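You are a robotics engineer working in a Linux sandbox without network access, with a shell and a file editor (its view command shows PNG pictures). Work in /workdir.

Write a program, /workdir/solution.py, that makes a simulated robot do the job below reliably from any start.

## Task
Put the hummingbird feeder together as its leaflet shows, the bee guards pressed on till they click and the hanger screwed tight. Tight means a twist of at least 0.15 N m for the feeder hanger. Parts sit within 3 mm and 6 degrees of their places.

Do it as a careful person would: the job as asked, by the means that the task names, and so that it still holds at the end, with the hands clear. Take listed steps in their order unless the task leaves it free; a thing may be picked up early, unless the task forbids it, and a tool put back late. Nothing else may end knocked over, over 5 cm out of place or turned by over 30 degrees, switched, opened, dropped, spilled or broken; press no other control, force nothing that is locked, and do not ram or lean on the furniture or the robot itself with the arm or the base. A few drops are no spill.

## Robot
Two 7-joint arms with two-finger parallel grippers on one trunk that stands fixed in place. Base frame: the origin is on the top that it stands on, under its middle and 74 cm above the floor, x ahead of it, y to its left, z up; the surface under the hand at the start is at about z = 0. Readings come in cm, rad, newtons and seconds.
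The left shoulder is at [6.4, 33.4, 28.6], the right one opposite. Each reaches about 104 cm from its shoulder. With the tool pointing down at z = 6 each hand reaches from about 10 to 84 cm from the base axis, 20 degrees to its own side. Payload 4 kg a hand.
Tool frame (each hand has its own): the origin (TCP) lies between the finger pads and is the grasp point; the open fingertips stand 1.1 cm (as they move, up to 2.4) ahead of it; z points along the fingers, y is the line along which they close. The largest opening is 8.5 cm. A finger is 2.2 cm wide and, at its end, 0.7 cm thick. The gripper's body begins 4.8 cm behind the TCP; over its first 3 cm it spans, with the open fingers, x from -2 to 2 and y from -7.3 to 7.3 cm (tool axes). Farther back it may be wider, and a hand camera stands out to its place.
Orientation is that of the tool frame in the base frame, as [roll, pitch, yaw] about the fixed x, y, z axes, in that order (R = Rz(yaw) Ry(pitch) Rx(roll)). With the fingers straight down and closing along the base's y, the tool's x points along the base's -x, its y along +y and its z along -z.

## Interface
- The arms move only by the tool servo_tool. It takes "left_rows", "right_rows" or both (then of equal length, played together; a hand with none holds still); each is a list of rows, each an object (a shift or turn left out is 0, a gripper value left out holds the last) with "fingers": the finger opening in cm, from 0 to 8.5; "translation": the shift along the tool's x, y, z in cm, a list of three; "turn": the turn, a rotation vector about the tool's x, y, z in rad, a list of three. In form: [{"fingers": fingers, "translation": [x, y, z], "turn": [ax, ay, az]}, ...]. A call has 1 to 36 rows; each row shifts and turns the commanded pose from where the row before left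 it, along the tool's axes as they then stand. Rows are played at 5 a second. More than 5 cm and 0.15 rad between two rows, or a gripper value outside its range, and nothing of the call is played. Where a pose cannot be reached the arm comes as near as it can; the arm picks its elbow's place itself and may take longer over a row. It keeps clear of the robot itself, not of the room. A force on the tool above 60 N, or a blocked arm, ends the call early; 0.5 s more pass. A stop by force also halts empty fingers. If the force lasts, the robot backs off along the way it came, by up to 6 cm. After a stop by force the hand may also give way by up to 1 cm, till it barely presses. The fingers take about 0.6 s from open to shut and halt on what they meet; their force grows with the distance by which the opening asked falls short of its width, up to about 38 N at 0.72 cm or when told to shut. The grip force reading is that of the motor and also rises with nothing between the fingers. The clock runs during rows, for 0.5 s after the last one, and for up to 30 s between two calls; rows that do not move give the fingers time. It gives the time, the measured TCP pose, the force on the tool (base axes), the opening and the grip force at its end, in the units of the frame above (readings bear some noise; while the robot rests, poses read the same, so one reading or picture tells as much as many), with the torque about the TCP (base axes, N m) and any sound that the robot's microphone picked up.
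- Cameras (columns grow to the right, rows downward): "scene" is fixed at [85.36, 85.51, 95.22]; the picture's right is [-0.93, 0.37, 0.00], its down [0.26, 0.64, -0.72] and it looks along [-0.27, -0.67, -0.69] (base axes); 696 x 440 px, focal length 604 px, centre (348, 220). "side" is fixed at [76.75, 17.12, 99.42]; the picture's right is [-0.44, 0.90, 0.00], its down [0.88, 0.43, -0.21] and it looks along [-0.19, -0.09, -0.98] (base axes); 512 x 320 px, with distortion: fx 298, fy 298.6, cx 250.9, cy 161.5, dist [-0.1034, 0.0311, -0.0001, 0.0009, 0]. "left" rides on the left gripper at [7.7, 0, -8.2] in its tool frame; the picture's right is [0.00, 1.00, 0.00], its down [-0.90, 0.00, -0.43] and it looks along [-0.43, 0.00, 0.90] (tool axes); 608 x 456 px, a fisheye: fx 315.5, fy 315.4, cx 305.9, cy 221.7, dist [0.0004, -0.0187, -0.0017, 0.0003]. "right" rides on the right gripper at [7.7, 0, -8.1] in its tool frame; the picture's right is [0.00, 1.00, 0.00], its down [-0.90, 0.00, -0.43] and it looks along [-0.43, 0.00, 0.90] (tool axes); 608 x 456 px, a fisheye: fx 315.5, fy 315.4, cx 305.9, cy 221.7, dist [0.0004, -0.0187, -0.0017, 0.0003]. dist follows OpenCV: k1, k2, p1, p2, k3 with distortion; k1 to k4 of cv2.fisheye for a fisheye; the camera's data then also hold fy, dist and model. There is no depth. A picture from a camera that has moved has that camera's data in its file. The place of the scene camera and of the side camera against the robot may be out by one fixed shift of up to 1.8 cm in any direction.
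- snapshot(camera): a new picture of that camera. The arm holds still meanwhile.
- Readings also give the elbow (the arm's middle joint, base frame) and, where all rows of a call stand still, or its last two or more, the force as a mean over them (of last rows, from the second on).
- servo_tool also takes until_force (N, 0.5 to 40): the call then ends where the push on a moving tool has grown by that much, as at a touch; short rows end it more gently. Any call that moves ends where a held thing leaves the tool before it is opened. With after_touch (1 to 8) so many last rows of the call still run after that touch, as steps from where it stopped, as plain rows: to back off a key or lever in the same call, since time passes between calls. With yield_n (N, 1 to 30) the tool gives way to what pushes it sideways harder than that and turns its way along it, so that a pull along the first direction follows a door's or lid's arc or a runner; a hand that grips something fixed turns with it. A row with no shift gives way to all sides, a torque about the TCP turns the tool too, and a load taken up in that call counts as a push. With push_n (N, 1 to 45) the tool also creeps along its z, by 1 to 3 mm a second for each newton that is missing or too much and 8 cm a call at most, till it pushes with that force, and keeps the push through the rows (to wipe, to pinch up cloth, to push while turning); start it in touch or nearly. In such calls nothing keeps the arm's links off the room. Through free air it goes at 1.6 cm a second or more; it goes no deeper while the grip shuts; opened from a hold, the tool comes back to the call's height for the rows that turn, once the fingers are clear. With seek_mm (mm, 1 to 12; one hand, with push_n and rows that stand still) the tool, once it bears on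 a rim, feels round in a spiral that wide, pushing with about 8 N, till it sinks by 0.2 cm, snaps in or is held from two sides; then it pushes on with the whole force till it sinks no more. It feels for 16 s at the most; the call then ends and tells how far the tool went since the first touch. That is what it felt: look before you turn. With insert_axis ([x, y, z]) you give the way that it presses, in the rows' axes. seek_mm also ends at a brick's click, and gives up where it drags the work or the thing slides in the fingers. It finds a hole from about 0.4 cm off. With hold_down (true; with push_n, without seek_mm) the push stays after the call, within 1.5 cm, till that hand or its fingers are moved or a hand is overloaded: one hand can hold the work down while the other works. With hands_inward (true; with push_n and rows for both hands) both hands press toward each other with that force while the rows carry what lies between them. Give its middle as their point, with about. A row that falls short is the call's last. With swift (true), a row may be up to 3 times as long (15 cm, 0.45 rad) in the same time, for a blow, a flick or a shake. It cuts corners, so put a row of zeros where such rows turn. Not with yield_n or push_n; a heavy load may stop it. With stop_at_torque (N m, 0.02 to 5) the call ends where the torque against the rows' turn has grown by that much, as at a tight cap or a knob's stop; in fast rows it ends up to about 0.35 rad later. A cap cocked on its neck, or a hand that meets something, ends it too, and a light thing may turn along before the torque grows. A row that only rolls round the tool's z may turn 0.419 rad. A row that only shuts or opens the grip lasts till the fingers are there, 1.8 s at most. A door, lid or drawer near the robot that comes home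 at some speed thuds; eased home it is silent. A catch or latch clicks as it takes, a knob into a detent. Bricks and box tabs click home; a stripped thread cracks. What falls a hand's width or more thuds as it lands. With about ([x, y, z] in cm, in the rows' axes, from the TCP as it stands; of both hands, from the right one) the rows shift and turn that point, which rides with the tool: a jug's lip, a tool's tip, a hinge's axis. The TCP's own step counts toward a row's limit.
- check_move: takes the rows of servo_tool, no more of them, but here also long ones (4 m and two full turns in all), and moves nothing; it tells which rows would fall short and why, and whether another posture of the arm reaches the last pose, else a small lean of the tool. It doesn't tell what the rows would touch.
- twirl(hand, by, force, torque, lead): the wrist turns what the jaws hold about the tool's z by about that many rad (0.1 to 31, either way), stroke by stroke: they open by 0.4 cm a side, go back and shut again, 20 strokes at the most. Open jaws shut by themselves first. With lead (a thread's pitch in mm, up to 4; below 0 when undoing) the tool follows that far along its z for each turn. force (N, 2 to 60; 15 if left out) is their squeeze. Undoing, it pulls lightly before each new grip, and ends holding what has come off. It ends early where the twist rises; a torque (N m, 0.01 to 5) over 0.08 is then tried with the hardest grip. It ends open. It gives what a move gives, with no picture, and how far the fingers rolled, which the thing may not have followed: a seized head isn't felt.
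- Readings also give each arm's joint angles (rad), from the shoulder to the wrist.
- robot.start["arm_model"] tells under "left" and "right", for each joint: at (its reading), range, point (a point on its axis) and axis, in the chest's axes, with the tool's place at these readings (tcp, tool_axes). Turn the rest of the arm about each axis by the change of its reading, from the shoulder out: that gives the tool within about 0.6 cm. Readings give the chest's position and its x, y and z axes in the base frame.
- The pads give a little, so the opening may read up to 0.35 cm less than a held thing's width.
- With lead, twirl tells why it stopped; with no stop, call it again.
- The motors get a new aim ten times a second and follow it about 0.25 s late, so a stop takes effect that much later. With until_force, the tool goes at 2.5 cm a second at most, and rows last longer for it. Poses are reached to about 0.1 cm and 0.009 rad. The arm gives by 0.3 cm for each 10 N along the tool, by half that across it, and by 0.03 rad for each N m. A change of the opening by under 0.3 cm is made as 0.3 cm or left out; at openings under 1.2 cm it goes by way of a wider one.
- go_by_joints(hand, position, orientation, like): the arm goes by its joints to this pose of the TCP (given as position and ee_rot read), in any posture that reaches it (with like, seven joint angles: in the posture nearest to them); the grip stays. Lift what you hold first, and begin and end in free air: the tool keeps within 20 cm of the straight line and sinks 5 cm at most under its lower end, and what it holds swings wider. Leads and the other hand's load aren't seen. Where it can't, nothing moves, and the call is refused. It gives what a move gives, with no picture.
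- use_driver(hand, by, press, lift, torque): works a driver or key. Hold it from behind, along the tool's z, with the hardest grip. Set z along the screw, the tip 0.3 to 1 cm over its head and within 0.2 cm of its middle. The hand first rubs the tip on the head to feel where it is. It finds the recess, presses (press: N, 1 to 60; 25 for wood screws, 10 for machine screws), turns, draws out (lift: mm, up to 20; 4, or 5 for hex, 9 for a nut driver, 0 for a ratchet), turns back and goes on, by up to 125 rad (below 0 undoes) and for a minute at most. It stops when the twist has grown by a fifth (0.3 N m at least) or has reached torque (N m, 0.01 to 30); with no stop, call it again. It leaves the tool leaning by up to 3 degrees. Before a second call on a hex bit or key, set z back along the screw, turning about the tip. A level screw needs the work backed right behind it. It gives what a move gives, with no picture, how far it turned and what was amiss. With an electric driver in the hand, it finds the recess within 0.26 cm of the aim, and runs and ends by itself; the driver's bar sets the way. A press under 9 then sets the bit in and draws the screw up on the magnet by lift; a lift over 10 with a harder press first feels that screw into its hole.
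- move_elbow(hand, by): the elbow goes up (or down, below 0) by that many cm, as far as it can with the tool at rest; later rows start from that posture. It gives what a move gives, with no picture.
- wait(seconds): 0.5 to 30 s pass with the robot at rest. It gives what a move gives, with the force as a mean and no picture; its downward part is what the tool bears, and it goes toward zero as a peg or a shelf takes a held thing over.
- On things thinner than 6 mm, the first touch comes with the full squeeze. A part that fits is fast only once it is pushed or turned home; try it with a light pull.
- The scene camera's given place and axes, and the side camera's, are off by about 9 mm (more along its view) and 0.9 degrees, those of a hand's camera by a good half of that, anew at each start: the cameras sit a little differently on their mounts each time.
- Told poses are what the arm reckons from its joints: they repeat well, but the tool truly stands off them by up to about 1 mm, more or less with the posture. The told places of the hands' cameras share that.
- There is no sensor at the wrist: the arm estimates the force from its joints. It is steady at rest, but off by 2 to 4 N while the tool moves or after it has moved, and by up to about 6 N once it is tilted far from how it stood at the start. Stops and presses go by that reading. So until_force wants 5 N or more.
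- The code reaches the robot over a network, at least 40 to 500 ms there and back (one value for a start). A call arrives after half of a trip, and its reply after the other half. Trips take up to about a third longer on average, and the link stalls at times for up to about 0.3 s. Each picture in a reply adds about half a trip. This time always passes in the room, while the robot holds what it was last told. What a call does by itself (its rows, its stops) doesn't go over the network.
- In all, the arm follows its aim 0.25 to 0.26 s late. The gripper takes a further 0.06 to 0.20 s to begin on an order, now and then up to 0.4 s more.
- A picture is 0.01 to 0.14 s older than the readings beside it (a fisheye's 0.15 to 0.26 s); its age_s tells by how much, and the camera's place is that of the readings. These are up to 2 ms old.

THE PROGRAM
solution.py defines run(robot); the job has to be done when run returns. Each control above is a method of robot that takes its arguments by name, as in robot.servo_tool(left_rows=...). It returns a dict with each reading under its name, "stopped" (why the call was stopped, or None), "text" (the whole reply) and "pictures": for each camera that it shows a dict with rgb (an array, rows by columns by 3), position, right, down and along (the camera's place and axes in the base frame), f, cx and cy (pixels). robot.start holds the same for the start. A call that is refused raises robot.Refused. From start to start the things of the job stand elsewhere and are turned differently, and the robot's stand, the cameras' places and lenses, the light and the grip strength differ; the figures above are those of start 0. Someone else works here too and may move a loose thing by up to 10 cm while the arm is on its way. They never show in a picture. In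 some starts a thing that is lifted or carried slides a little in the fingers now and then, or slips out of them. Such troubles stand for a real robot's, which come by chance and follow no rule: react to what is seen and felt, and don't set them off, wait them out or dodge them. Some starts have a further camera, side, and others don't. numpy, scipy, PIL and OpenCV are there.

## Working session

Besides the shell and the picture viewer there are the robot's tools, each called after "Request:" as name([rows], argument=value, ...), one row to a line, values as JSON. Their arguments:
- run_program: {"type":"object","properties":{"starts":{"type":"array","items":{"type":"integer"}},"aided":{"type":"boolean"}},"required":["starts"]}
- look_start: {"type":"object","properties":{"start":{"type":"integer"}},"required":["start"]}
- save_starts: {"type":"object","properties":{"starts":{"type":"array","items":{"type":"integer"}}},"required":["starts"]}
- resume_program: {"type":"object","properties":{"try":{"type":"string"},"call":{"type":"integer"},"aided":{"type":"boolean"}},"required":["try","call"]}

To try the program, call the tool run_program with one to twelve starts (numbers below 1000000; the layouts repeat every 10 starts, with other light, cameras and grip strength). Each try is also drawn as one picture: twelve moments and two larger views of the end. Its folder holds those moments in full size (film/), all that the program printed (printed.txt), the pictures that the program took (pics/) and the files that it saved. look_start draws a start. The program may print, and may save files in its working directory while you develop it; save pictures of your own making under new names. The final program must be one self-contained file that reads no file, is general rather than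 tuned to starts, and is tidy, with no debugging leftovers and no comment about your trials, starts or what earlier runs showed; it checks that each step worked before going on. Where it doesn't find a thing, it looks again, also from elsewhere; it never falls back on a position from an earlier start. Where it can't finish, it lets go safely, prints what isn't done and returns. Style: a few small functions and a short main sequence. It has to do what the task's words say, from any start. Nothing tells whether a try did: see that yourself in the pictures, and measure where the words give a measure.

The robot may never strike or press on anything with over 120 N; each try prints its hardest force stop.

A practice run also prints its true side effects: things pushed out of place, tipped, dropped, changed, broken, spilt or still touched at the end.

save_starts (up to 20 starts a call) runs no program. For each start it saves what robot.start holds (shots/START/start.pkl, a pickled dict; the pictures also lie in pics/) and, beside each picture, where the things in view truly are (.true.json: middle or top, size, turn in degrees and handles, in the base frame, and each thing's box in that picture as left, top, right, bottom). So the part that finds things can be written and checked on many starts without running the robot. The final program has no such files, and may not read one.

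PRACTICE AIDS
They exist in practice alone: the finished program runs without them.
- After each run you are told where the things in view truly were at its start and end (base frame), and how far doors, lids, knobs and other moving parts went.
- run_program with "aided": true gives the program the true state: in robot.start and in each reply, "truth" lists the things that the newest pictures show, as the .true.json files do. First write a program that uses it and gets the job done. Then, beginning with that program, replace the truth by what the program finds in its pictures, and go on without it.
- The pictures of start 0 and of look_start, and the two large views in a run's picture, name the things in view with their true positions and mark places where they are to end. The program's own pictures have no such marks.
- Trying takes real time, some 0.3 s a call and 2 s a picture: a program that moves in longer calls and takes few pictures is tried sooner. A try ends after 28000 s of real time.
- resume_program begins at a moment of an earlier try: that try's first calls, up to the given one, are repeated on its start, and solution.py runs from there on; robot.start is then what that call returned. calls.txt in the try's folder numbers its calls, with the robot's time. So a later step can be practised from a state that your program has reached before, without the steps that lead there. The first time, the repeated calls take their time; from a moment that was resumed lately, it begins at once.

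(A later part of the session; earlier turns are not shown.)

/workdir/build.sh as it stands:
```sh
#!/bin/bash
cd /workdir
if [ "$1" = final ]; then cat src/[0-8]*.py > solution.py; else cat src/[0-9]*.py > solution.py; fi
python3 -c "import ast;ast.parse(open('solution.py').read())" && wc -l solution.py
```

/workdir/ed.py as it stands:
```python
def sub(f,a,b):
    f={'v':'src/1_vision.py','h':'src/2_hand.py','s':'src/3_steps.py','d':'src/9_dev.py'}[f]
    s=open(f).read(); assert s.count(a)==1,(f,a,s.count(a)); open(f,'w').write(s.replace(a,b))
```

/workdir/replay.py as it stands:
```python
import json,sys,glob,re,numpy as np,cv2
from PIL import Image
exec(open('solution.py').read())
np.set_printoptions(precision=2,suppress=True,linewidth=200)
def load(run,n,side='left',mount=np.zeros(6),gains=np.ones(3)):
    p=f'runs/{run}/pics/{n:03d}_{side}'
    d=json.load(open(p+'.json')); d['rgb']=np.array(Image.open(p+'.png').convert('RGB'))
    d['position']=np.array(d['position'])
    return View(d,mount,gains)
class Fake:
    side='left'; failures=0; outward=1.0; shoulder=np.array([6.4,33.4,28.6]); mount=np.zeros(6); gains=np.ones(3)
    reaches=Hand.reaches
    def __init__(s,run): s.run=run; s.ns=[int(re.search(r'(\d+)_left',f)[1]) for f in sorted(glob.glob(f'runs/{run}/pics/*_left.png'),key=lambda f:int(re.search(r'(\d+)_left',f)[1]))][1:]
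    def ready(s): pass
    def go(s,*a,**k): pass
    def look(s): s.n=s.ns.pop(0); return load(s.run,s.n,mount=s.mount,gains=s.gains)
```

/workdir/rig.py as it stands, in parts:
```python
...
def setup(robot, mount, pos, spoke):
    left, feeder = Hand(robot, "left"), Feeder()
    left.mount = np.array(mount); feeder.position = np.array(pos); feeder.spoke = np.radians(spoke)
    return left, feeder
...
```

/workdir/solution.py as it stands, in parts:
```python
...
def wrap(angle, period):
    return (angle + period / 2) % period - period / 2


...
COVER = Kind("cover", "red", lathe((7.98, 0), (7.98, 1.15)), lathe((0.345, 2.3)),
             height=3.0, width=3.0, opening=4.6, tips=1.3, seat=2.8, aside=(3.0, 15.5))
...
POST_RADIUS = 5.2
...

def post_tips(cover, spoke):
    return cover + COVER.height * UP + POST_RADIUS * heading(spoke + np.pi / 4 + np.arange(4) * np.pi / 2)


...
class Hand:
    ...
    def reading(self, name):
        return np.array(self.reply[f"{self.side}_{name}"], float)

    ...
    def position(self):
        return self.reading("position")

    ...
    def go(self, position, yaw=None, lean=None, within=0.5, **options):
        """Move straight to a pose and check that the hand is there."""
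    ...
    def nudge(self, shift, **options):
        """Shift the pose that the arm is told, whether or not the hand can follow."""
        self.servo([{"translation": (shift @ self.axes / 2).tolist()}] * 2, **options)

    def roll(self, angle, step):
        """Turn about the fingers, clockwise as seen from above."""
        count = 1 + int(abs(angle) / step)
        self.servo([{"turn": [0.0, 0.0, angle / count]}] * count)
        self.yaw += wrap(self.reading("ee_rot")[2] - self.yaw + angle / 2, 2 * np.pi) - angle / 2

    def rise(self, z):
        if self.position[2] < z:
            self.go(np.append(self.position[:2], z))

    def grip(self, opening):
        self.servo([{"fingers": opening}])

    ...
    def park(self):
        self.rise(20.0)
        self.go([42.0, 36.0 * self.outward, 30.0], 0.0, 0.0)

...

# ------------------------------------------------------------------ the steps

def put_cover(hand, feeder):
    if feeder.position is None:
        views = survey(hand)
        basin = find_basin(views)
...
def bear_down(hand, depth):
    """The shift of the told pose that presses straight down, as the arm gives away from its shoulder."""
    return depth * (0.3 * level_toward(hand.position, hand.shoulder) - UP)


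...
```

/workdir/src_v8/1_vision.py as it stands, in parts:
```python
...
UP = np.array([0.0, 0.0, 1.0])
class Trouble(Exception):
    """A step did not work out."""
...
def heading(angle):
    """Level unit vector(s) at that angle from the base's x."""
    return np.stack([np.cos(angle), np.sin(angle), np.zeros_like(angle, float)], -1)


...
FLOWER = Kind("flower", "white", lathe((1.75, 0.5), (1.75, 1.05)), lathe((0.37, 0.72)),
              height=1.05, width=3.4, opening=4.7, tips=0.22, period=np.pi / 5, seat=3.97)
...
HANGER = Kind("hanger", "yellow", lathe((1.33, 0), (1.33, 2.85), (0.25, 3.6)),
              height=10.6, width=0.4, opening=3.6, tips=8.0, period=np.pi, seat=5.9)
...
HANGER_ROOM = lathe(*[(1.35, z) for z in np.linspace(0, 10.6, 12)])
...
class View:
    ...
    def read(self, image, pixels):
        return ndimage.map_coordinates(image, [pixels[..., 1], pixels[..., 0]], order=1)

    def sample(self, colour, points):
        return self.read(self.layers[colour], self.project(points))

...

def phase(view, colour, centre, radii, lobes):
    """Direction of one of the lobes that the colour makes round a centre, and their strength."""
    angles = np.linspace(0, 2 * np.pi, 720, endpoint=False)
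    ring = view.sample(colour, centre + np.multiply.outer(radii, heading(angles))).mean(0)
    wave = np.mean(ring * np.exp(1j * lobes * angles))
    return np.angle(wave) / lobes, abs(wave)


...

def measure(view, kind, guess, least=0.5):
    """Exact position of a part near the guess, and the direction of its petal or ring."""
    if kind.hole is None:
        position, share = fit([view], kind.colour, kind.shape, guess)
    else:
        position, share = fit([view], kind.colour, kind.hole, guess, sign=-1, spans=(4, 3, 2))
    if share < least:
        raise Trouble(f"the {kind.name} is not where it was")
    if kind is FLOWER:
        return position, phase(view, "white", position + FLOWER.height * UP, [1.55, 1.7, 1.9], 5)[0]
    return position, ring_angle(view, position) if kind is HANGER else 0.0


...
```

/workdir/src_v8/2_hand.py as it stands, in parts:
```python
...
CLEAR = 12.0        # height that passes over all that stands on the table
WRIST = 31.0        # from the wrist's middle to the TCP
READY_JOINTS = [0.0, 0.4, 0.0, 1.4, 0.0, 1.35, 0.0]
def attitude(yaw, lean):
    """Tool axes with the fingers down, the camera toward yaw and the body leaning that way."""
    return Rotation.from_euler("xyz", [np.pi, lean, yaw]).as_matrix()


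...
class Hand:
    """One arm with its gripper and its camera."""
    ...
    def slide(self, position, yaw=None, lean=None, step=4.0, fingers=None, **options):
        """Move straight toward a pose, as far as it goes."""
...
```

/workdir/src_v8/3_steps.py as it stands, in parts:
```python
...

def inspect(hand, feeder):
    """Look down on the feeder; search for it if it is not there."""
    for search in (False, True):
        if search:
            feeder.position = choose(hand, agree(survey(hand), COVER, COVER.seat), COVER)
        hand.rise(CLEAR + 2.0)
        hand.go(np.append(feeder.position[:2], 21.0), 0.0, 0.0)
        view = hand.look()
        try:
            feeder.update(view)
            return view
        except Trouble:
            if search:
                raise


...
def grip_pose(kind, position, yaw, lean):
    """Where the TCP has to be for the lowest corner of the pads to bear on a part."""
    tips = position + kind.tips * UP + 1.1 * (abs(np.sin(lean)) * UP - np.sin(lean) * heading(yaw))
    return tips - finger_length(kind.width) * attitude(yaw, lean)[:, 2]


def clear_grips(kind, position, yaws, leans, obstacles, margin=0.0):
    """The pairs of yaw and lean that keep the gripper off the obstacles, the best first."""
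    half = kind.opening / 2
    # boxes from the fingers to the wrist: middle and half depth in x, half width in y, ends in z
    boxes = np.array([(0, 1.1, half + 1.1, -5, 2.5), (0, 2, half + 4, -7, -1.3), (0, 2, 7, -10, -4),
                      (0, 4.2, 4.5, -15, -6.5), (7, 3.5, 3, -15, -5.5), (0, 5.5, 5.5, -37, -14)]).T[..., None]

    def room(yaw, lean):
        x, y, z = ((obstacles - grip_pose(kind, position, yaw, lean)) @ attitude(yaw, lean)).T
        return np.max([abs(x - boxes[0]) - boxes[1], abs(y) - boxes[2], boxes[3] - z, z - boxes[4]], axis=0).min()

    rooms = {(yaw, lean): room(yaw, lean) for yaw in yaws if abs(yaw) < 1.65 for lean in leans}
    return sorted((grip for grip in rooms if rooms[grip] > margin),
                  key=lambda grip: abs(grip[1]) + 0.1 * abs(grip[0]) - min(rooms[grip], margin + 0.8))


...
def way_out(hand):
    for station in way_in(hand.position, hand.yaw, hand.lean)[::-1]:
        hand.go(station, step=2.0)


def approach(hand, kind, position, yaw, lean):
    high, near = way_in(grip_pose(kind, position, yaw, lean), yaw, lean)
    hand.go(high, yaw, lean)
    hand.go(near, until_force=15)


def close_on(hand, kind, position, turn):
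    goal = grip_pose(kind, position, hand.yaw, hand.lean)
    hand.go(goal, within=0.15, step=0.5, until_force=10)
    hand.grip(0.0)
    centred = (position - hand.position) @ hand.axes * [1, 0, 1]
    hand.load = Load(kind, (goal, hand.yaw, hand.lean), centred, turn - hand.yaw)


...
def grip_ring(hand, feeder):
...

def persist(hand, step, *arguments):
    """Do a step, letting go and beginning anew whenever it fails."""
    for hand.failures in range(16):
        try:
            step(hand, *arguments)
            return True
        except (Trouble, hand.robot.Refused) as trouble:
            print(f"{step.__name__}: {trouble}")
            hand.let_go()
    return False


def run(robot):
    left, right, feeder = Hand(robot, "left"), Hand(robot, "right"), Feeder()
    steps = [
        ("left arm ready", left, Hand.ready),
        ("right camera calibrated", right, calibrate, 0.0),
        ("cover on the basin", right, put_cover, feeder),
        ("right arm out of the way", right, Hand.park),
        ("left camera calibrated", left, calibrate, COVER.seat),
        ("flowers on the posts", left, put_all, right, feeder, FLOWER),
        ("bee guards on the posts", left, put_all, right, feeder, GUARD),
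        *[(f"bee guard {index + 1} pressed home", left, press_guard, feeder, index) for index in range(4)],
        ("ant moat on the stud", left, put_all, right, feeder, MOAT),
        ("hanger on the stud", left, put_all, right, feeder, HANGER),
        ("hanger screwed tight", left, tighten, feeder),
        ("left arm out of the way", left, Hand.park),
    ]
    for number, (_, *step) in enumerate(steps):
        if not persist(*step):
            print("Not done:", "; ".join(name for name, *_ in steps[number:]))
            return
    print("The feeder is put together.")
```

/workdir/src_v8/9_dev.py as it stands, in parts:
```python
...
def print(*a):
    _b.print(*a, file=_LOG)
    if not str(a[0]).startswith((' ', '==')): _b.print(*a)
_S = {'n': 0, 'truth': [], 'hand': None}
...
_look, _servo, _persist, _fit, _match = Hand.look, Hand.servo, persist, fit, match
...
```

View /workdir/v/a.png

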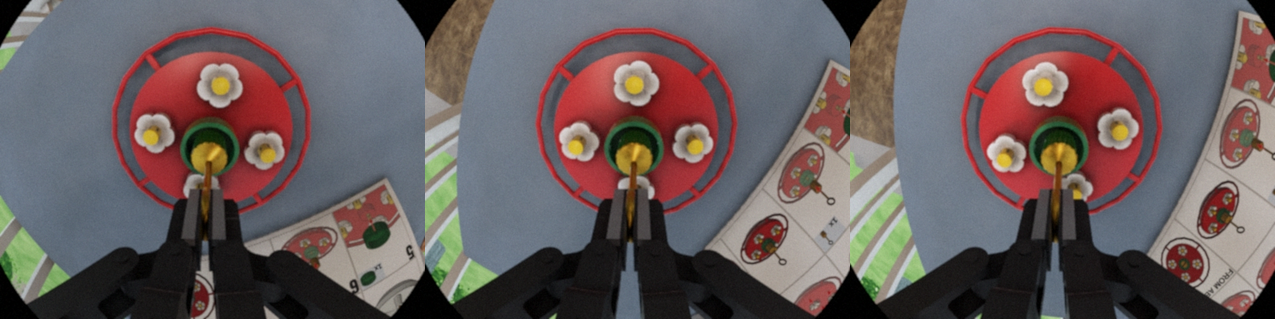

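```bash
cd /workdir; cat > rigK.py <<'EOF'
def st(hand, tag):
    r = hand.robot.snapshot(camera='left'); t = r.get('truth', [])
    g = lambda k: [i['yaw'] for i in t if k in i['name']]
    z = lambda k: [i['foot_top_z'][0] for i in t if k in i['name']]
    c = g('cover')[0]
    print('  ST %-14s' % tag, 'hand %.1f z %.2f' % (np.degrees(hand.reading('ee_rot')[2]), hand.position[2]), 'cover', c, 'hanger', g('hanger')[0], 'h-b', (g('hanger')[0] - g('basin')[0]) % 360, 'm-b', (g('moat')[0] - g('basin')[0]) % 360, 'fl', [round((f - c + 36) % 72 - 36) for f in g('flower')], z('basin') + z('cover') + z('moat') + z('hanger'), 'F', hand.reading('wrist_force'), 'Tz', hand.reading('ft_torque')[2], hand.reply.get('heard') or '')
def run(robot):
    robot.start = dict(robot.start, **robot.wait(seconds=0.5))
    left, feeder = setup(robot, MOUNT, POS, SPOKE); left.gains = np.array(GAINS)
    exp(left, feeder)
MOUNT,GAINS,POS,SPOKE=[0.4094, -0.1948, 1.2181, -0.0014, -0.0022, -0.0041] , [0.973, 1.0, 1.001],[47.8,-4.46,2.8],12
EOF
cat > x.py <<'EOF'
def exp(hand, feeder):
    st(hand, 'start')
    push = bear_down(hand, 1.2)
    hand.nudge(push); st(hand, 'pushed')
    hand.roll(0.65, 0.15); st(hand, 'rolled')
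    hand.nudge(-push); st(hand, 'released')
    for i in range(8):
        hand.nudge(push)
        hand.roll(0.08, 0.15); st(hand, 'rolled')
        hand.nudge(-push); st(hand, 'released')
EOF
./build.sh; cat rig.py rigK.py x.py >> solution.py
```

```text
1128 solution.py
```

Request:
resume_program(try="050_start118", call=820, aided=true)

```text
start 118: the program ran to its end; ended at 1165 s after 48 calls; force stops 0; side effects: hb hanger is still touched; picture: runs/051_start118/film.png
truly, at the start (base frame, cm): nectar basin middle [47.8, -5.4, 3.4], turned 122.0 degrees; feeder cover middle [44.8, -29.9, 1.5], turned 106.0 degrees; feeder flower middle [55.8, 10.5, 0.5], turned 89.0 degrees; feeder flower middle [54.4, 17.9, 0.5], turned 115.0 degrees; feeder flower middle [47.8, 10.9, 0.5], turned 123.0 degrees; feeder flower middle [46.9, 19.5, 0.5], turned 132.0 degrees; ant moat middle [63.3, 16.2, 0.9], turned 66.0 degrees; bee guard middle [42.3, 13.1, 0.8], turned 115.0 degrees; bee guard middle [33.3, 14.3, 0.8], turned 64.0 degrees; bee guard middle [34.0, -1.1, 0.8], turned 97.0 degrees; bee guard middle [31.3, 20.0, 0.8], turned 66.0 degrees; feeder hanger middle [41.4, 26.8, 5.3], turned 123.0 degrees; feeder leaflet middle [19.6, -6.2, 13.3], turned 93.0 degrees
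truly, at the end (base frame, cm): nectar basin middle [48.0, -4.8, 3.5], turned 88.0 degrees; feeder cover middle [47.9, -4.7, 4.4], turned 73.0 degrees; feeder flower middle [50.4, -9.3, 4.6], turned 75.0 degrees; feeder flower middle [45.5, -0.2, 4.6], turned 71.0 degrees; feeder flower middle [52.5, -2.4, 4.6], turned 73.0 degrees; feeder flower middle [43.4, -7.2, 4.6], turned 75.0 degrees; ant moat middle [47.9, -4.8, 6.1], turned 31.0 degrees; bee guard middle [52.5, -2.3, 5.6], turned 80.0 degrees; bee guard middle [45.5, -0.2, 5.6], turned 30.0 degrees; bee guard middle [43.3, -7.2, 5.6], turned 63.0 degrees; bee guard middle [50.4, -9.3, 5.6], turned 31.0 degrees; feeder hanger middle [48.0, -4.8, 11.0], turned 82.0 degrees; feeder leaflet middle [19.6, -6.2, 13.3], turned 93.0 degrees; pulp cup middle [32.0, -56.2, 3.5], turned 90.0 degrees; juice cup middle [34.5, -66.8, 3.5], turned 90.0 degrees; juicer auger middle [15.5, -55.8, 3.5], turned 90.0 degrees
```

```bash
cd /workdir; grep -E "ST" runs/051*/log.txt | cut -c1-190
```

```text
  ST start          hand -23.8 z 16.29 cover 102.0 hanger 156.0 h-b 40.0 m-b 304.0 fl [1, -2, 0, 2] [0.0, 2.7, 5.2, 5.6] F [ 0.2 -1.   0.6] Tz 0.04 
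  ST pushed         hand -23.7 z 16.26 cover 102.0 hanger 156.0 h-b 40.0 m-b 304.0 fl [2, -2, 0, 2] [0.0, 2.8, 5.2, 5.6] F [ 0.7 -1.4 13. ] Tz 0.09 
  ST rolled         hand -60.6 z 16.25 cover 102.0 hanger 120.0 h-b 4.0 m-b 304.0 fl [1, -2, 0, 2] [0.0, 2.8, 5.2, 5.6] F [ 2.3 -0.2 14.1] Tz 0.37 
  ST released       hand -61.2 z 16.30 cover 101.0 hanger 119.0 h-b 3.0 m-b 303.0 fl [2, -2, 0, 2] [0.0, 2.8, 5.2, 5.6] F [0.4 0.9 0.1] Tz 0.1 
  ST rolled         hand -65.0 z 16.25 cover 101.0 hanger 115.0 h-b 359.0 m-b 303.0 fl [2, -2, 0, 2] [0.0, 2.8, 5.2, 5.6] F [ 1.8 -0.3 14.2] Tz 0.22 
  ST released       hand -65.8 z 16.28 cover 100.0 hanger 114.0 h-b 359.0 m-b 303.0 fl [2, -2, 0, 3] [0.0, 2.8, 5.2, 5.6] F [0.  0.  0.8] Tz 0.05 
  ST rolled         hand -69.7 z 16.25 cover 99.0 hanger 111.0 h-b 357.0 m-b 304.0 fl [2, -2, 1, 3] [0.0, 2.8, 5.2, 5.6] F [ 1.5 -1.  13.1] Tz 0.4 
  ST released       hand -70.2 z 16.30 cover 99.0 hanger 110.0 h-b 357.0 m-b 304.0 fl [1, -2, 0, 2] [0.0, 2.8, 5.2, 5.6] F [-0.6 -1.  -0.1] Tz 0.04 
  ST rolled         hand -74.3 z 16.24 cover 95.0 hanger 106.0 h-b 356.0 m-b 303.0 fl [2, -2, 0, 2] [0.0, 2.8, 5.2, 5.6] F [-0.2 -0.8 13.4] Tz 0.12 
  ST released       hand -74.8 z 16.32 cover 94.0 hanger 105.0 h-b 356.0 m-b 304.0 fl [2, -2, 1, 3] [0.0, 2.8, 5.3, 5.7] F [ 0.1 -1.  -0.6] Tz -0.17 
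  ST rolled         hand -79.0 z 16.25 cover 91.0 hanger 101.0 h-b 356.0 m-b 304.0 fl [1, -2, 0, 2] [0.0, 2.8, 5.2, 5.6] F [-0.8 -0.3 12.3] Tz 0.28 
  ST released       hand -79.5 z 16.27 cover 90.0 hanger 100.0 h-b 356.0 m-b 304.0 fl [2, -2, 0, 2] [0.0, 2.7, 5.2, 5.6] F [-1.1 -0.6 -0.4] Tz -0.08 
  ST rolled         hand -83.5 z 16.25 cover 87.0 hanger 97.0 h-b 355.0 m-b 303.0 fl [2, -2, 0, 3] [0.0, 2.8, 5.2, 5.6] F [-0.3 -0.5 13.3] Tz 0.32 
  ST released       hand -84.1 z 16.33 cover 87.0 hanger 96.0 h-b 355.0 m-b 304.0 fl [1, -3, 0, 2] [0.0, 2.7, 5.2, 5.6] F [-0.3 -0.1 -0.1] Tz -0.03 
  ST rolled         hand -88.0 z 16.23 cover 83.0 hanger 92.0 h-b 354.0 m-b 303.0 fl [2, -2, 0, 2] [0.0, 2.8, 5.2, 5.6] F [-1.2 -0.1 14.1] Tz 0.22 
  ST released       hand -88.5 z 16.30 cover 82.0 hanger 92.0 h-b 355.0 m-b 303.0 fl [2, -2, 0, 2] [0.0, 2.8, 5.3, 5.7] F [-0.1  0.4  0. ] Tz -0.07 
  ST rolled         hand -92.5 z 16.23 cover 79.0 hanger 88.0 h-b 355.0 m-b 304.0 fl [1, -3, 0, 2] [0.0, 2.8, 5.2, 5.6] F [-0.7 -0.9 12.7] Tz 0.26 
  ST released       hand -93.3 z 16.31 cover 77.0 hanger 87.0 h-b 355.0 m-b 304.0 fl [2, -2, 1, 3] [0.0, 2.7, 5.2, 5.6] F [ 0.8  0.7 -0.7] Tz -0.13 
  ST rolled         hand -97.1 z 16.22 cover 74.0 hanger 83.0 h-b 354.0 m-b 303.0 fl [2, -2, 0, 2] [0.0, 2.8, 5.2, 5.6] F [ 0.8 -2.1 12. ] Tz 0.33 
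  ST released       hand -97.9 z 16.27 cover 73.0 hanger 82.0 h-b 354.0 m-b 303.0 fl [2, -2, 0, 2] [0.0, 2.8, 5.3, 5.7] F [ 0.5 -0.9 -0.9] Tz -0.19 
```

```bash
cd /workdir; cat > x.py <<'EOF'
def exp(hand, feeder):
    push = bear_down(hand, 1.2)
    hand.nudge(push)
    hand.roll(0.65, 0.15)
    hand.nudge(-push); st(hand, 'released')
    for a in (0.62, 0.65, 0.68, 0.59, 0.71, 0.65, 0.65, 0.74):
        hand.nudge(2 * push); hand.roll(-0.65, 0.15); hand.nudge(-2 * push); st(hand, 'back')
        t = hand.robot.snapshot(camera='left')['truth']; g = lambda k: [i['yaw'] for i in t if k in i['name']][0]
        hb = (g('hanger') - g('basin') + 180) % 360 - 180
        hand.nudge(push); hand.roll(np.radians(hb - 40) + a, 0.15); hand.nudge(-push); st(hand, 'released %.2f' % a)
    hand.grip(3.6); hand.rise(24)
EOF
./build.sh; cat rig.py rigK.py x.py >> solution.py
```

```text
1128 solution.py
```

Request:
resume_program(try="050_start118", call=820, aided=true)

```text
start 118: the program ran to its end; ended at 1209 s after 79 calls; force stops 1, the hardest at 60 N; side effects: none; picture: runs/052_start118/film.png
truly, at the start (base frame, cm): nectar basin middle [47.8, -5.4, 3.4], turned 122.0 degrees; feeder cover middle [44.8, -29.9, 1.5], turned 106.0 degrees; feeder flower middle [55.8, 10.5, 0.5], turned 89.0 degrees; feeder flower middle [54.4, 17.9, 0.5], turned 115.0 degrees; feeder flower middle [47.8, 10.9, 0.5], turned 123.0 degrees; feeder flower middle [46.9, 19.5, 0.5], turned 132.0 degrees; ant moat middle [63.3, 16.2, 0.9], turned 66.0 degrees; bee guard middle [42.3, 13.1, 0.8], turned 115.0 degrees; bee guard middle [33.3, 14.3, 0.8], turned 64.0 degrees; bee guard middle [34.0, -1.1, 0.8], turned 97.0 degrees; bee guard middle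 [31.3, 20.0, 0.8], turned 66.0 degrees; feeder hanger middle [41.4, 26.8, 5.3], turned 123.0 degrees; feeder leaflet middle [19.6, -6.2, 13.3], turned 93.0 degrees
truly, at the end (base frame, cm): nectar basin middle [49.1, -5.9, 3.4], turned -22.0 degrees; feeder cover middle [49.1, -5.9, 4.3], turned -36.0 degrees; feeder flower middle [44.1, -6.7, 4.5], turned -34.0 degrees; feeder flower middle [54.3, -5.2, 4.5], turned -40.0 degrees; feeder flower middle [50.0, -11.0, 4.5], turned -38.0 degrees; feeder flower middle [48.4, -0.8, 4.5], turned -36.0 degrees; ant moat middle [49.1, -6.0, 6.1], turned -80.0 degrees; bee guard middle [49.9, -11.0, 5.5], turned -29.0 degrees; bee guard middle [54.3, -5.1, 5.5], turned -79.0 degrees; bee guard middle [48.4, -0.8, 5.5], turned -47.0 degrees; bee guard middle [44.0, -6.7, 5.5], turned -79.0 degrees; feeder hanger middle [49.1, -5.9, 10.9], turned 53.0 degrees; feeder leaflet middle [19.6, -6.2, 13.3], turned 93.0 degrees; pulp cup middle [32.0, -56.2, 3.5], turned 90.0 degrees; juice cup middle [34.5, -66.8, 3.5], turned 90.0 degrees; juicer auger middle [15.5, -55.8, 3.5], turned 90.0 degrees
```

```bash
cd /workdir; grep -E "ST" runs/052*/log.txt | cut -c1-190
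```

```text
  ST released       hand -61.2 z 16.30 cover 101.0 hanger 119.0 h-b 3.0 m-b 303.0 fl [2, -2, 0, 2] [0.0, 2.8, 5.2, 5.6] F [ 0.5 -0.8  0.1] Tz -0.07 
  ST back           hand -24.0 z 16.23 cover 101.0 hanger 156.0 h-b 40.0 m-b 303.0 fl [2, -2, 0, 2] [0.2, 2.9, 5.5, 5.9] F [-0.7  0.3 -0.5] Tz -0.04 
  ST released 0.62  hand -59.4 z 16.28 cover 101.0 hanger 121.0 h-b 6.0 m-b 304.0 fl [1, -2, 0, 2] [0.2, 3.0, 5.5, 5.9] F [-0.7 -0.8  0.5] Tz 0.0 
  ST back           hand -22.2 z 16.23 cover 100.0 hanger 158.0 h-b 43.0 m-b 303.0 fl [2, -2, 0, 3] [0.2, 2.9, 5.5, 5.9] F [-0.4 -0.2 -0.3] Tz -0.08 
  ST released 0.65  hand -62.6 z 16.23 cover 99.0 hanger 118.0 h-b 4.0 m-b 303.0 fl [2, -2, 0, 2] [0.2, 3.0, 5.5, 5.9] F [-0.8 -0.8 -1. ] Tz -0.13 
  ST back           hand -25.1 z 16.21 cover 99.0 hanger 155.0 h-b 41.0 m-b 303.0 fl [2, -2, 0, 3] [0.1, 2.9, 5.4, 5.9] F [ 0.1 -0.5 -1. ] Tz -0.27 
  ST released 0.68  hand -65.1 z 16.22 cover 99.0 hanger 115.0 h-b 2.0 m-b 304.0 fl [1, -2, 0, 2] [0.2, 3.0, 5.5, 5.9] F [ 0.8 -1.   0.3] Tz -0.02 
  ST back           hand -28.1 z 16.20 cover 99.0 hanger 152.0 h-b 39.0 m-b 304.0 fl [1, -2, 0, 2] [0.2, 2.9, 5.4, 5.9] F [ 0.2 -1.3 -0.4] Tz -0.08 
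  ST released 0.59  hand -60.6 z 16.24 cover 98.0 hanger 120.0 h-b 7.0 m-b 303.0 fl [2, -2, 0, 3] [0.2, 3.0, 5.5, 5.9] F [ 0.2 -1.3 -1.1] Tz -0.03 
  ST back           hand -23.5 z 16.20 cover 98.0 hanger 156.0 h-b 44.0 m-b 304.0 fl [2, -2, 0, 2] [0.2, 2.9, 5.5, 5.9] F [-0.1 -0.6 -0.4] Tz 0.1 
  ST released 0.71  hand -68.0 z 16.21 cover 97.0 hanger 112.0 h-b 0.0 m-b 303.0 fl [2, -2, 0, 2] [0.2, 3.0, 5.5, 5.9] F [ 0.9 -0.1 -0.6] Tz 0.02 
  ST back           hand -47.8 z 18.26 cover 99.0 hanger 132.0 h-b 19.0 m-b 301.0 fl [1, -3, 0, 1] [2.3, 5.1, 7.5, 7.9] F [-1.  -1.2 -4.7] Tz -0.05 
  ST released 0.65  hand -64.0 z 18.25 cover 83.0 hanger 116.0 h-b 19.0 m-b 301.0 fl [1, -3, 0, 1] [2.3, 5.1, 7.5, 7.9] F [-0.2 -1.4 -3.5] Tz -0.02 
  ST back           hand -26.9 z 18.16 cover 86.0 hanger 153.0 h-b 53.0 m-b 302.0 fl [1, -2, 0, 2] [2.2, 5.0, 7.5, 7.9] F [-0.6 -1.5 -2.1] Tz 0.15 
  ST released 0.65  hand -76.7 z 18.22 cover 40.0 hanger 103.0 h-b 49.0 m-b 302.0 fl [1, -2, 0, 2] [2.2, 5.0, 7.5, 7.9] F [ 1.  -1.1 -4. ] Tz 0.09 
  ST back           hand -39.7 z 18.20 cover 44.0 hanger 140.0 h-b 82.0 m-b 302.0 fl [1, -2, 0, 2] [2.3, 5.0, 7.5, 7.9] F [ 0.2 -2.2 -3.8] Tz -0.03 
  ST released 0.74  hand -124.0 z 18.18 cover -34.0 hanger 56.0 h-b 75.0 m-b 301.0 fl [2, -2, 1, 2] [2.0, 4.7, 7.4, 7.8] F [-0.2 -1.9 -3.7] Tz 0.07 
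```

```bash
cd /workdir; cat > x.py <<'EOF'
def hb(hand):
    t = hand.robot.snapshot(camera='left')['truth']; g = lambda k: [i for i in t if k in i['name']][0]
    return (g('hanger')['yaw'] - g('basin')['yaw'] + 180) % 360 - 180, g('hanger')
def regrip(hand):
    hand.grip(3.6)
    _, h = hb(hand)
    yaw = wrap(np.radians(h['yaw']), np.pi)
    hand.go(np.array([h['centre'][0] - 0.1, h['centre'][1], 16.3]), yaw, within=0.15); hand.grip(0.0)
def exp(hand, feeder):
    hand.yaw = hand.reading('ee_rot')[2]
    push = bear_down(hand, 1.2)
    for i in range(20):
        target = (3, 5, 1, 4, 2)[i // 2 % 5]
        a = np.radians(hb(hand)[0] - target)
        hand.nudge(push); hand.roll(a, 0.15); f = hand.reading('wrist_force')[2]
        if i % 2: hand.grip(3.6)
        else: hand.nudge(-push)
        st(hand, '%s %d %.0fN' % ('open' if i % 2 else 'rel', target, f))
        regrip(hand)
        a = np.radians(hb(hand)[0] - 40)
        hand.nudge(push); hand.roll(a, 0.15)
        regrip(hand)
    hand.grip(3.6); hand.rise(24)
EOF
./build.sh; cat rig.py rigK.py x.py >> solution.py
```

```text
1128 solution.py
```

Request:
resume_program(try="050_start118", call=820, aided=true)

```text
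start 118: the program ran to its end; ended at 1496 s after 353 calls; force stops 0; side effects: none; picture: runs/053_start118/film.png
truly, at the start (base frame, cm): nectar basin middle [47.8, -5.4, 3.4], turned 122.0 degrees; feeder cover middle [44.8, -29.9, 1.5], turned 106.0 degrees; feeder flower middle [55.8, 10.5, 0.5], turned 89.0 degrees; feeder flower middle [54.4, 17.9, 0.5], turned 115.0 degrees; feeder flower middle [47.8, 10.9, 0.5], turned 123.0 degrees; feeder flower middle [46.9, 19.5, 0.5], turned 132.0 degrees; ant moat middle [63.3, 16.2, 0.9], turned 66.0 degrees; bee guard middle [42.3, 13.1, 0.8], turned 115.0 degrees; bee guard middle [33.3, 14.3, 0.8], turned 64.0 degrees; bee guard middle [34.0, -1.1, 0.8], turned 97.0 degrees; bee guard middle [31.3, 20.0, 0.8], turned 66.0 degrees; feeder hanger middle [41.4, 26.8, 5.3], turned 123.0 degrees; feeder leaflet middle [19.6, -6.2, 13.3], turned 93.0 degrees
truly, at the end (base frame, cm): nectar basin middle [40.4, -7.3, 3.4], turned 88.0 degrees; feeder cover middle [40.3, -7.3, 4.3], turned 76.0 degrees; feeder flower middle [42.9, -11.7, 4.5], turned 80.0 degrees; feeder flower middle [37.6, -3.0, 4.5], turned 77.0 degrees; feeder flower middle [44.7, -4.7, 4.5], turned 77.0 degrees; feeder flower middle [35.9, -10.0, 4.5], turned 83.0 degrees; ant moat middle [40.3, -7.4, 6.1], turned 41.0 degrees; bee guard middle [44.7, -4.6, 5.5], turned 84.0 degrees; bee guard middle [37.6, -2.9, 5.5], turned 34.0 degrees; bee guard middle [35.9, -10.0, 5.5], turned 66.0 degrees; bee guard middle [43.0, -11.8, 5.5], turned 34.0 degrees; feeder hanger middle [40.4, -7.3, 10.9], turned 127.0 degrees; feeder leaflet middle [19.6, -6.2, 13.3], turned 93.0 degrees; pulp cup middle [32.0, -56.2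, 3.5], turned 90.0 degrees; juice cup middle [34.5, -66.8, 3.5], turned 90.0 degrees; juicer auger middle [15.5, -55.8, 3.5], turned 90.0 degrees
```

```bash
cd /workdir; grep -E "ST" runs/053*/log.txt | cut -c1-190
```

```text
  ST rel 3 13N      hand -61.1 z 16.30 cover 101.0 hanger 119.0 h-b 3.0 m-b 303.0 fl [2, -2, 0, 2] [0.0, 2.8, 5.2, 5.6] F [ 0.3 -0.3 -0.5] Tz 0.0 
  ST open 3 14N     hand -60.2 z 16.27 cover 101.0 hanger 120.0 h-b 4.0 m-b 303.0 fl [2, -2, 0, 2] [0.0, 2.8, 5.2, 5.6] F [-0.5 -1.  -1.5] Tz 0.0 
  ST rel 5 13N      hand -59.6 z 16.21 cover 100.0 hanger 120.0 h-b 5.0 m-b 304.0 fl [2, -2, 1, 3] [0.0, 2.7, 5.2, 5.6] F [ 0.4  0.  -0.3] Tz 0.08 
  ST open 5 14N     hand -62.9 z 16.13 cover 96.0 hanger 118.0 h-b 7.0 m-b 311.0 fl [1, -2, 0, 3] [0.0, 2.8, 5.2, 5.6] F [ 0.3 -1.   1.5] Tz -0.06 
  ST rel 1 16N      hand -66.6 z 16.27 cover 96.0 hanger 113.0 h-b 2.0 m-b 310.0 fl [1, -2, -1, 2] [0.0, 2.8, 5.2, 5.6] F [-0.7 -1.3  0.8] Tz 0.11 
  ST open 1 16N     hand -68.0 z 16.23 cover 95.0 hanger 112.0 h-b 2.0 m-b 311.0 fl [1, -2, 0, 3] [0.0, 2.8, 5.2, 5.6] F [-0.1 -1.6  0.2] Tz 0.01 
  ST rel 4 14N      hand -65.1 z 16.27 cover 95.0 hanger 115.0 h-b 5.0 m-b 311.0 fl [1, -2, 0, 3] [0.0, 2.8, 5.2, 5.6] F [ 0.8 -0.4 -1.4] Tz 0.09 
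  ST open 4 15N     hand -65.6 z 16.22 cover 95.0 hanger 114.0 h-b 4.0 m-b 311.0 fl [1, -2, 0, 2] [0.0, 2.8, 5.2, 5.6] F [ 0.8 -1.4 -0.8] Tz -0.02 
  ST rel 2 14N      hand -67.9 z 16.20 cover 94.0 hanger 112.0 h-b 3.0 m-b 311.0 fl [1, -2, 0, 3] [0.0, 2.7, 5.2, 5.6] F [ 0.8 -1.6 -0.6] Tz 0.01 
  ST open 2 16N     hand -68.4 z 16.18 cover 94.0 hanger 112.0 h-b 3.0 m-b 311.0 fl [1, -2, 0, 3] [0.0, 2.8, 5.2, 5.6] F [-0.4 -0.5 -0.2] Tz 0.14 
  ST rel 3 16N      hand -85.7 z 16.26 cover 78.0 hanger 94.0 h-b 4.0 m-b 313.0 fl [4, 1, 2, 7] [0.0, 2.8, 5.2, 5.6] F [ 0.6 -0.5 -0.7] Tz 0.15 
  ST open 3 15N     hand -88.0 z 16.27 cover 78.0 hanger 92.0 h-b 3.0 m-b 313.0 fl [4, 1, 1, 6] [0.0, 2.8, 5.2, 5.6] F [ 1.1 -1.3 -0.6] Tz -0.04 
  ST rel 5 14N      hand -85.7 z 16.25 cover 78.0 hanger 94.0 h-b 5.0 m-b 313.0 fl [3, 1, 1, 6] [0.0, 2.7, 5.2, 5.7] F [ 0.5 -0.5  0.7] Tz -0.04 
  ST open 5 16N     hand -84.8 z 16.22 cover 78.0 hanger 95.0 h-b 5.0 m-b 313.0 fl [4, 1, 2, 7] [0.0, 2.8, 5.2, 5.6] F [ 0.1 -1.4  0.1] Tz -0.07 
  ST rel 1 16N      hand -90.1 z 16.29 cover 77.0 hanger 90.0 h-b 1.0 m-b 313.0 fl [4, 1, 2, 7] [0.0, 2.8, 5.2, 5.6] F [0.4 0.4 0.9] Tz -0.06 
  ST open 1 18N     hand -89.5 z 16.18 cover 77.0 hanger 91.0 h-b 2.0 m-b 313.0 fl [4, 1, 2, 7] [0.0, 2.8, 5.2, 5.6] F [ 0.4 -0.2  0. ] Tz 0.18 
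  ST rel 4 17N      hand -87.2 z 16.24 cover 77.0 hanger 93.0 h-b 4.0 m-b 313.0 fl [4, 1, 2, 7] [0.0, 2.8, 5.2, 5.6] F [-0.6  0.1  0.4] Tz -0.04 
  ST open 4 16N     hand -86.6 z 16.18 cover 78.0 hanger 93.0 h-b 4.0 m-b 313.0 fl [3, 1, 1, 6] [0.0, 2.8, 5.2, 5.6] F [ 0.1 -2.2  0.6] Tz -0.01 
  ST rel 2 16N      hand -89.0 z 16.34 cover 77.0 hanger 91.0 h-b 3.0 m-b 313.0 fl [3, 1, 1, 6] [0.0, 2.8, 5.3, 5.7] F [ 1.1 -1.7 -0.4] Tz 0.02 
  ST open 2 17N     hand -89.6 z 16.24 cover 76.0 hanger 90.0 h-b 2.0 m-b 313.0 fl [4, 1, 1, 7] [0.0, 2.8, 5.2, 5.6] F [ 1.8 -1.1  0.1] Tz 0.13 
```

```bash
cd /workdir; grep -n "margin" src/*.py; cat > e23.py <<'EOF'
exec(open('ed.py').read())
sub('v','''def measure(view, kind, guess, least=0.5):''','''def petal_angle(view, flower):
    return phase(view, "white", flower + FLOWER.height * UP, [1.55, 1.7, 1.9], 5)


def measure(view, kind, guess, least=0.5):''')
sub('v','''        return position, phase(view, "white", position + FLOWER.height * UP, [1.55, 1.7, 1.9], 5)[0]
''','''        return position, petal_angle(view, position)
''')
sub('v','''def phase(view, colour, centre, radii, lobes):
    """Direction of one of the lobes that the colour makes round a centre, and their strength."""
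    angles = np.linspace(0, 2 * np.pi, 720, endpoint=False)
    ring = view.sample(colour, centre + np.multiply.outer(radii, heading(angles))).mean(0)
    wave = np.mean(ring * np.exp(1j * lobes * angles))
    return np.angle(wave) / lobes, abs(wave)
''','''def petal_angle(view, flower):
    """Direction of one of a flower's five petals."""
    angles = np.linspace(0, 2 * np.pi, 720, endpoint=False)
    points = flower + FLOWER.height * UP + np.multiply.outer([1.55, 1.7, 1.9], heading(angles))
    return np.angle(np.sum(view.sample("white", points) * np.exp(5j * angles))) / 5
''')
sub('v','''def petal_angle(view, flower):
    return phase(view, "white", flower + FLOWER.height * UP, [1.55, 1.7, 1.9], 5)


''','')
sub('s','''def inspect(hand, feeder):
    """Look down on the feeder; search for it if it is not there."""''','''def inspect(hand, feeder, back=0.0):
    """Look down on the feeder, from over it or that far back; search for it if it is not there."""''')
sub('s','''        hand.go(np.append(feeder.position[:2], 21.0), 0.0, 0.0)''','''        hand.go(np.append(feeder.position[:2] - [back, 0.0], ABOVE), 0.0, 0.0)''')
sub('h','''WRIST = 31.0 ''','''ABOVE = 21.0        # height that passes over the finished feeder
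WRIST = 31.0 ''')
sub('s','''def clear_grips(kind, position, yaws, leans, obstacles, margin=0.0):''','''def clear_grips(kind, position, yaws, leans, obstacles):''')
sub('s','''if rooms[grip] > margin),''','''if rooms[grip] > 0),''')
sub('s','''min(rooms[grip], margin + 0.8))''','''min(rooms[grip], 0.8))''')
sub('s','''def persist(hand, step, *arguments):''','''def turn_feeder(hand, feeder, angle):
    """Turn the feeder clockwise by its tight hanger, at most as far as the wrist goes."""
    grip_ring(hand, feeder)
    start = hand.yaw
    hand.roll(min(angle, start + 1.6), 0.1)
    feeder.spoke += hand.yaw - start
    hand.grip(HANGER.opening)


def turn_flower(hand, place, petal, turn, side):
    """Take a fitted flower by its rim, leaning away from the hanger, and turn it back on its post."""
    yaw, lean = side + wrap(petal + np.pi / 2 - side, FLOWER.period), 0.3
    hand.go(np.append(place[:2], ABOVE), yaw, lean, fingers=FLOWER.opening)
    approach(hand, FLOWER, place, yaw, lean)
    close_on(hand, FLOWER, place, petal)
    hand.load = None
    hand.slide(grip_pose(FLOWER, place, yaw - turn, lean), yaw - turn)
    hand.grip(FLOWER.opening)
    way_out(hand)


def line_up_flowers(hand, feeder):
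    """Flowers can spin while the hanger goes on; set each with a petal along the spoke again, as on the leaflet."""
    for _ in range(16):
        view, places = inspect(hand, feeder, back=7.7), feeder.places(FLOWER)
        turns = wrap(np.array([petal_angle(view, place) for place in places]) - feeder.spoke, 2 * np.pi / 5)
        spun = np.flatnonzero(abs(turns) > 0.08)
        if not spun.size:
            return
        sides = (feeder.spoke + np.pi / 4 + np.arange(4) * np.pi / 2 - 0.5) % (2 * np.pi) + 0.5
        index = min(spun, key=sides.__getitem__)
        if sides[index] > 1.4:
            turn_feeder(hand, feeder, sides[index] - 1.0)
        else:
            turn_flower(hand, places[index], feeder.spoke + turns[index], turns[index], sides[index])
        hand.rise(ABOVE)
    raise Trouble("a flower does not stay in line")


def persist(hand, step, *arguments):''')
sub('s','''        ("left arm out of the way", left, Hand.park),''','''        ("flowers in line", left, line_up_flowers, feeder),
        ("left arm out of the way", left, Hand.park),''')
EOF
python3 e23.py; ./build.sh final; cat > t85.py <<'EOF'
exec(open('replay.py').read())
h=Fake('050_start118')
for pos in ([40,-11,2.8],[42,0,2.8],[51,-6,2.8],[48,-10,2.8],[51,-13,2.8]):
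  for side in (0.5,0.8,1.1,1.4):
    out=[]
    for d in (-0.31,0,0.31):
      for turn in (0,):
        place=np.array(pos)*[1,1,0]+5.2*heading(side)+3.97*UP; yaw=side+d
        ob=np.array(pos)*[1,1,0]+5.6*UP+HANGER_ROOM
        half=2.35
        boxes = np.array([(0, 1.1, half + 1.1, -5, 2.5), (0, 2, half + 4, -7, -1.3), (0, 2, 7, -10, -4),(0, 4.2, 4.5, -15, -6.5), (7, 3.5, 3, -15, -5.5), (0, 5.5, 5.5, -37, -14)]).T[..., None]
        def room(yaw,lean=0.3):
            x, y, z = ((ob - grip_pose(FLOWER, place, yaw, lean)) @ attitude(yaw, lean)).T
            return np.max([abs(x - boxes[0]) - boxes[1], abs(y) - boxes[2], boxes[3] - z, z - boxes[4]], axis=0).min()
        w=np.append(place[:2],21)-31*attitude(yaw,0.3)[:,2]
        out.append('room %.1f %.1f reach %.0f'%(room(yaw),room(yaw+np.sign(d)*0.3),np.linalg.norm(w-h.shoulder)))
    print(pos,side,out)
EOF
python3 t85.py
```

```text
src/3_steps.py:161:def clear_grips(kind, position, yaws, leans, obstacles, margin=0.0):
src/3_steps.py:173:    return sorted((grip for grip in rooms if rooms[grip] > margin),
src/3_steps.py:174:                  key=lambda grip: abs(grip[1]) + 0.1 * abs(grip[0]) - min(rooms[grip], margin + 0.8))
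1071 solution.py
[40, -11, 2.8] 0.5 ['room 1.5 1.2 reach 66', 'room 1.8 1.8 reach 63', 'room 1.5 1.2 reach 61']
[40, -11, 2.8] 0.8 ['room 1.5 1.2 reach 62', 'room 1.8 1.8 reach 60', 'room 1.5 1.2 reach 57']
[40, -11, 2.8] 1.1 ['room 1.5 1.2 reach 58', 'room 1.8 1.8 reach 56', 'room 1.5 1.2 reach 53']
[40, -11, 2.8] 1.4 ['room 1.5 1.2 reach 54', 'room 1.8 1.8 reach 52', 'room 1.5 1.2 reach 50']
[42, 0, 2.8] 0.5 ['room 1.5 1.2 reach 61', 'room 1.8 1.8 reach 59', 'room 1.5 1.2 reach 57']
[42, 0, 2.8] 0.8 ['room 1.5 1.2 reach 58', 'room 1.8 1.8 reach 56', 'room 1.5 1.2 reach 53']
[42, 0, 2.8] 1.1 ['room 1.5 1.2 reach 54', 'room 1.8 1.8 reach 52', 'room 1.5 1.2 reach 49']
[42, 0, 2.8] 1.4 ['room 1.5 1.2 reach 50', 'room 1.8 1.8 reach 48', 'room 1.5 1.2 reach 46']
[51, -6, 2.8] 0.5 ['room 1.5 1.2 reach 71', 'room 1.8 1.8 reach 69', 'room 1.5 1.2 reach 67']
[51, -6, 2.8] 0.8 ['room 1.5 1.2 reach 68', 'room 1.8 1.8 reach 66', 'room 1.5 1.2 reach 63']
[51, -6, 2.8] 1.1 ['room 1.5 1.2 reach 64', 'room 1.8 1.8 reach 62', 'room 1.5 1.2 reach 59']
[51, -6, 2.8] 1.4 ['room 1.5 1.2 reach 60', 'room 1.8 1.8 reach 58', 'room 1.5 1.2 reach 55']
[48, -10, 2.8] 0.5 ['room 1.5 1.2 reach 71', 'room 1.8 1.8 reach 69', 'room 1.5 1.2 reach 66']
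[48, -10, 2.8] 0.8 ['room 1.5 1.2 reach 68', 'room 1.8 1.8 reach 65', 'room 1.5 1.2 reach 62']
[48, -10, 2.8] 1.1 ['room 1.5 1.2 reach 64', 'room 1.8 1.8 reach 61', 'room 1.5 1.2 reach 59']
[48, -10, 2.8] 1.4 ['room 1.5 1.2 reach 60', 'room 1.8 1.8 reach 57', 'room 1.5 1.2 reach 55']
[51, -13, 2.8] 0.5 ['room 1.5 1.2 reach 75', 'room 1.8 1.8 reach 73', 'room 1.5 1.2 reach 70']
[51, -13, 2.8] 0.8 ['room 1.5 1.2 reach 72', 'room 1.8 1.8 reach 69', 'room 1.5 1.2 reach 66']
[51, -13, 2.8] 1.1 ['room 1.5 1.2 reach 68', 'room 1.8 1.8 reach 65', 'room 1.5 1.2 reach 62']
[51, -13, 2.8] 1.4 ['room 1.5 1.2 reach 64', 'room 1.8 1.8 reach 61', 'room 1.5 1.2 reach 59']
```

```bash
cd /workdir; cat > e24.py <<'EOF'
exec(open('ed.py').read())
sub('s','''def turn_flower(hand, place, petal, turn, side):
    """Take a fitted flower by its rim, leaning away from the hanger, and turn it back on its post."""
    yaw, lean = side + wrap(petal + np.pi / 2 - side, FLOWER.period), 0.3
''','''def turn_flower(hand, place, side, petal, turn):
    """Take a fitted flower by its rim, leaning to that side and so away from the hanger, and turn it back."""
    yaw, lean = side + wrap(petal + np.pi / 2 - side, FLOWER.period), 0.3
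''')
sub('s','''        turns = wrap(np.array([petal_angle(view, place) for place in places]) - feeder.spoke, 2 * np.pi / 5)
        spun = np.flatnonzero(abs(turns) > 0.08)
        if not spun.size:
            return
        sides = (feeder.spoke + np.pi / 4 + np.arange(4) * np.pi / 2 - 0.5) % (2 * np.pi) + 0.5
        index = min(spun, key=sides.__getitem__)
        if sides[index] > 1.4:
            turn_feeder(hand, feeder, sides[index] - 1.0)
        else:
            turn_flower(hand, places[index], feeder.spoke + turns[index], turns[index], sides[index])
''','''        petals = np.array([petal_angle(view, place) for place in places])
        turns = wrap(petals - feeder.spoke, 2 * np.pi / 5)
        if max(abs(turns)) < 0.08:
            return
        # a flower can be got at when it faces the hand's side; this is how far round each has to come
        rounds = (post_angles(feeder.spoke) - HANDY + 0.3) % (2 * np.pi) - 0.3
        index = np.argmin(np.where(abs(turns) < 0.08, np.inf, rounds))
        if rounds[index] > 0.3:
            turn_feeder(hand, feeder, rounds[index])
        else:
            turn_flower(hand, places[index], HANDY + rounds[index], petals[index], turns[index])
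''')
sub('s','''# a flower can be got at when it faces the hand's side; this is how far round each has to come
        ''','')
sub('s','''# ------------------------------------------------------------------ the steps
''','''# ------------------------------------------------------------------ the steps

HANDY = 1.0     # the side of the finished feeder on which the left hand gets at a flower

''')
sub('v','''def post_tips(cover, spoke):
    return cover + COVER.height * UP + POST_RADIUS * heading(spoke + np.pi / 4 + np.arange(4) * np.pi / 2)
''','''def post_angles(spoke):
    return spoke + np.pi / 4 + np.arange(4) * np.pi / 2


def post_tips(cover, spoke):
    return cover + COVER.height * UP + POST_RADIUS * heading(post_angles(spoke))
''')
EOF
python3 e24.py; cat > x.py <<'EOF'
_ins = inspect
def inspect(hand, feeder, back=0.0):
    v = _ins(hand, feeder, back)
    if back:
        st(hand, 'look'); t = _S['truth']
        print('  ST   seen', np.degrees(wrap(np.array([petal_angle(v, p) for p in feeder.places(FLOWER)]) - feeder.spoke, 2 * np.pi / 5)).round(0), 'spoke %.0f' % np.degrees(feeder.spoke), feeder.position[:2], 'guards', [i['foot_top_z'][0] for i in t if 'guard' in i['name']], 'tilts', [i['tilt'] for i in t if 'flower' in i['name'] or 'guard' in i['name']])
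    return v
def exp(hand, feeder):
    hand.yaw = hand.reading('ee_rot')[2]
    hand.grip(3.6); hand.rise(21.0)
    print('R', persist(hand, tighten, feeder))
    _S['verbose'] = True
    print('R', _persist(hand, line_up_flowers, feeder))
    feeder.spoke += np.pi / 2
    print('R', _persist(hand, line_up_flowers, feeder))
    feeder.spoke -= np.pi / 2
    print('R', _persist(hand, line_up_flowers, feeder))
    hand.park()
EOF
./build.sh; cat rig.py rigK.py x.py >> solution.py
```

```text
1175 solution.py
```

Request:
resume_program(try="050_start118", call=820, aided=true)

```text
start 118: the program ran to its end; ended at 1496 s after 247 calls; force stops 0; side effects: none; picture: runs/054_start118/film.png
truly, at the start (base frame, cm): nectar basin middle [47.8, -5.4, 3.4], turned 122.0 degrees; feeder cover middle [44.8, -29.9, 1.5], turned 106.0 degrees; feeder flower middle [55.8, 10.5, 0.5], turned 89.0 degrees; feeder flower middle [54.4, 17.9, 0.5], turned 115.0 degrees; feeder flower middle [47.8, 10.9, 0.5], turned 123.0 degrees; feeder flower middle [46.9, 19.5, 0.5], turned 132.0 degrees; ant moat middle [63.3, 16.2, 0.9], turned 66.0 degrees; bee guard middle [42.3, 13.1, 0.8], turned 115.0 degrees; bee guard middle [33.3, 14.3, 0.8], turned 64.0 degrees; bee guard middle [34.0, -1.1, 0.8], turned 97.0 degrees; bee guard middle [31.3, 20.0, 0.8], turned 66.0 degrees; feeder hanger middle [41.4, 26.8, 5.3], turned 123.0 degrees; feeder leaflet middle [19.6, -6.2, 13.3], turned 93.0 degrees
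truly, at the end (base frame, cm): nectar basin middle [48.1, -4.4, 3.4], turned -152.0 degrees; feeder cover middle [48.1, -4.5, 4.3], turned -167.0 degrees; feeder flower middle [50.8, -0.1, 4.5], turned -167.0 degrees; feeder flower middle [45.4, -8.9, 4.5], turned -165.0 degrees; feeder flower middle [43.7, -1.8, 4.5], turned -164.0 degrees; feeder flower middle [52.6, -7.2, 4.5], turned -167.0 degrees; ant moat middle [48.1, -4.4, 6.0], turned 151.0 degrees; bee guard middle [43.7, -1.7, 5.5], turned -159.0 degrees; bee guard middle [45.4, -8.9, 5.5], turned 151.0 degrees; bee guard middle [52.5, -7.2, 5.5], turned -177.0 degrees; bee guard middle [50.8, 0.0, 5.5], turned 151.0 degrees; feeder hanger middle [48.1, -4.4, 10.9], turned -162.0 degrees; pulp cup middle [32.0, -56.2, 3.5], turned 90.0 degrees; juice cup middle [34.5, -66.8, 3.5], turned 90.0 degrees; juicer auger middle [15.5, -55.8, 3.5], turned 90.0 degrees; feeder leaflet middle [19.6, -6.2, 13.3], turned 93.0 degrees
R True
R True
R True
R True
```

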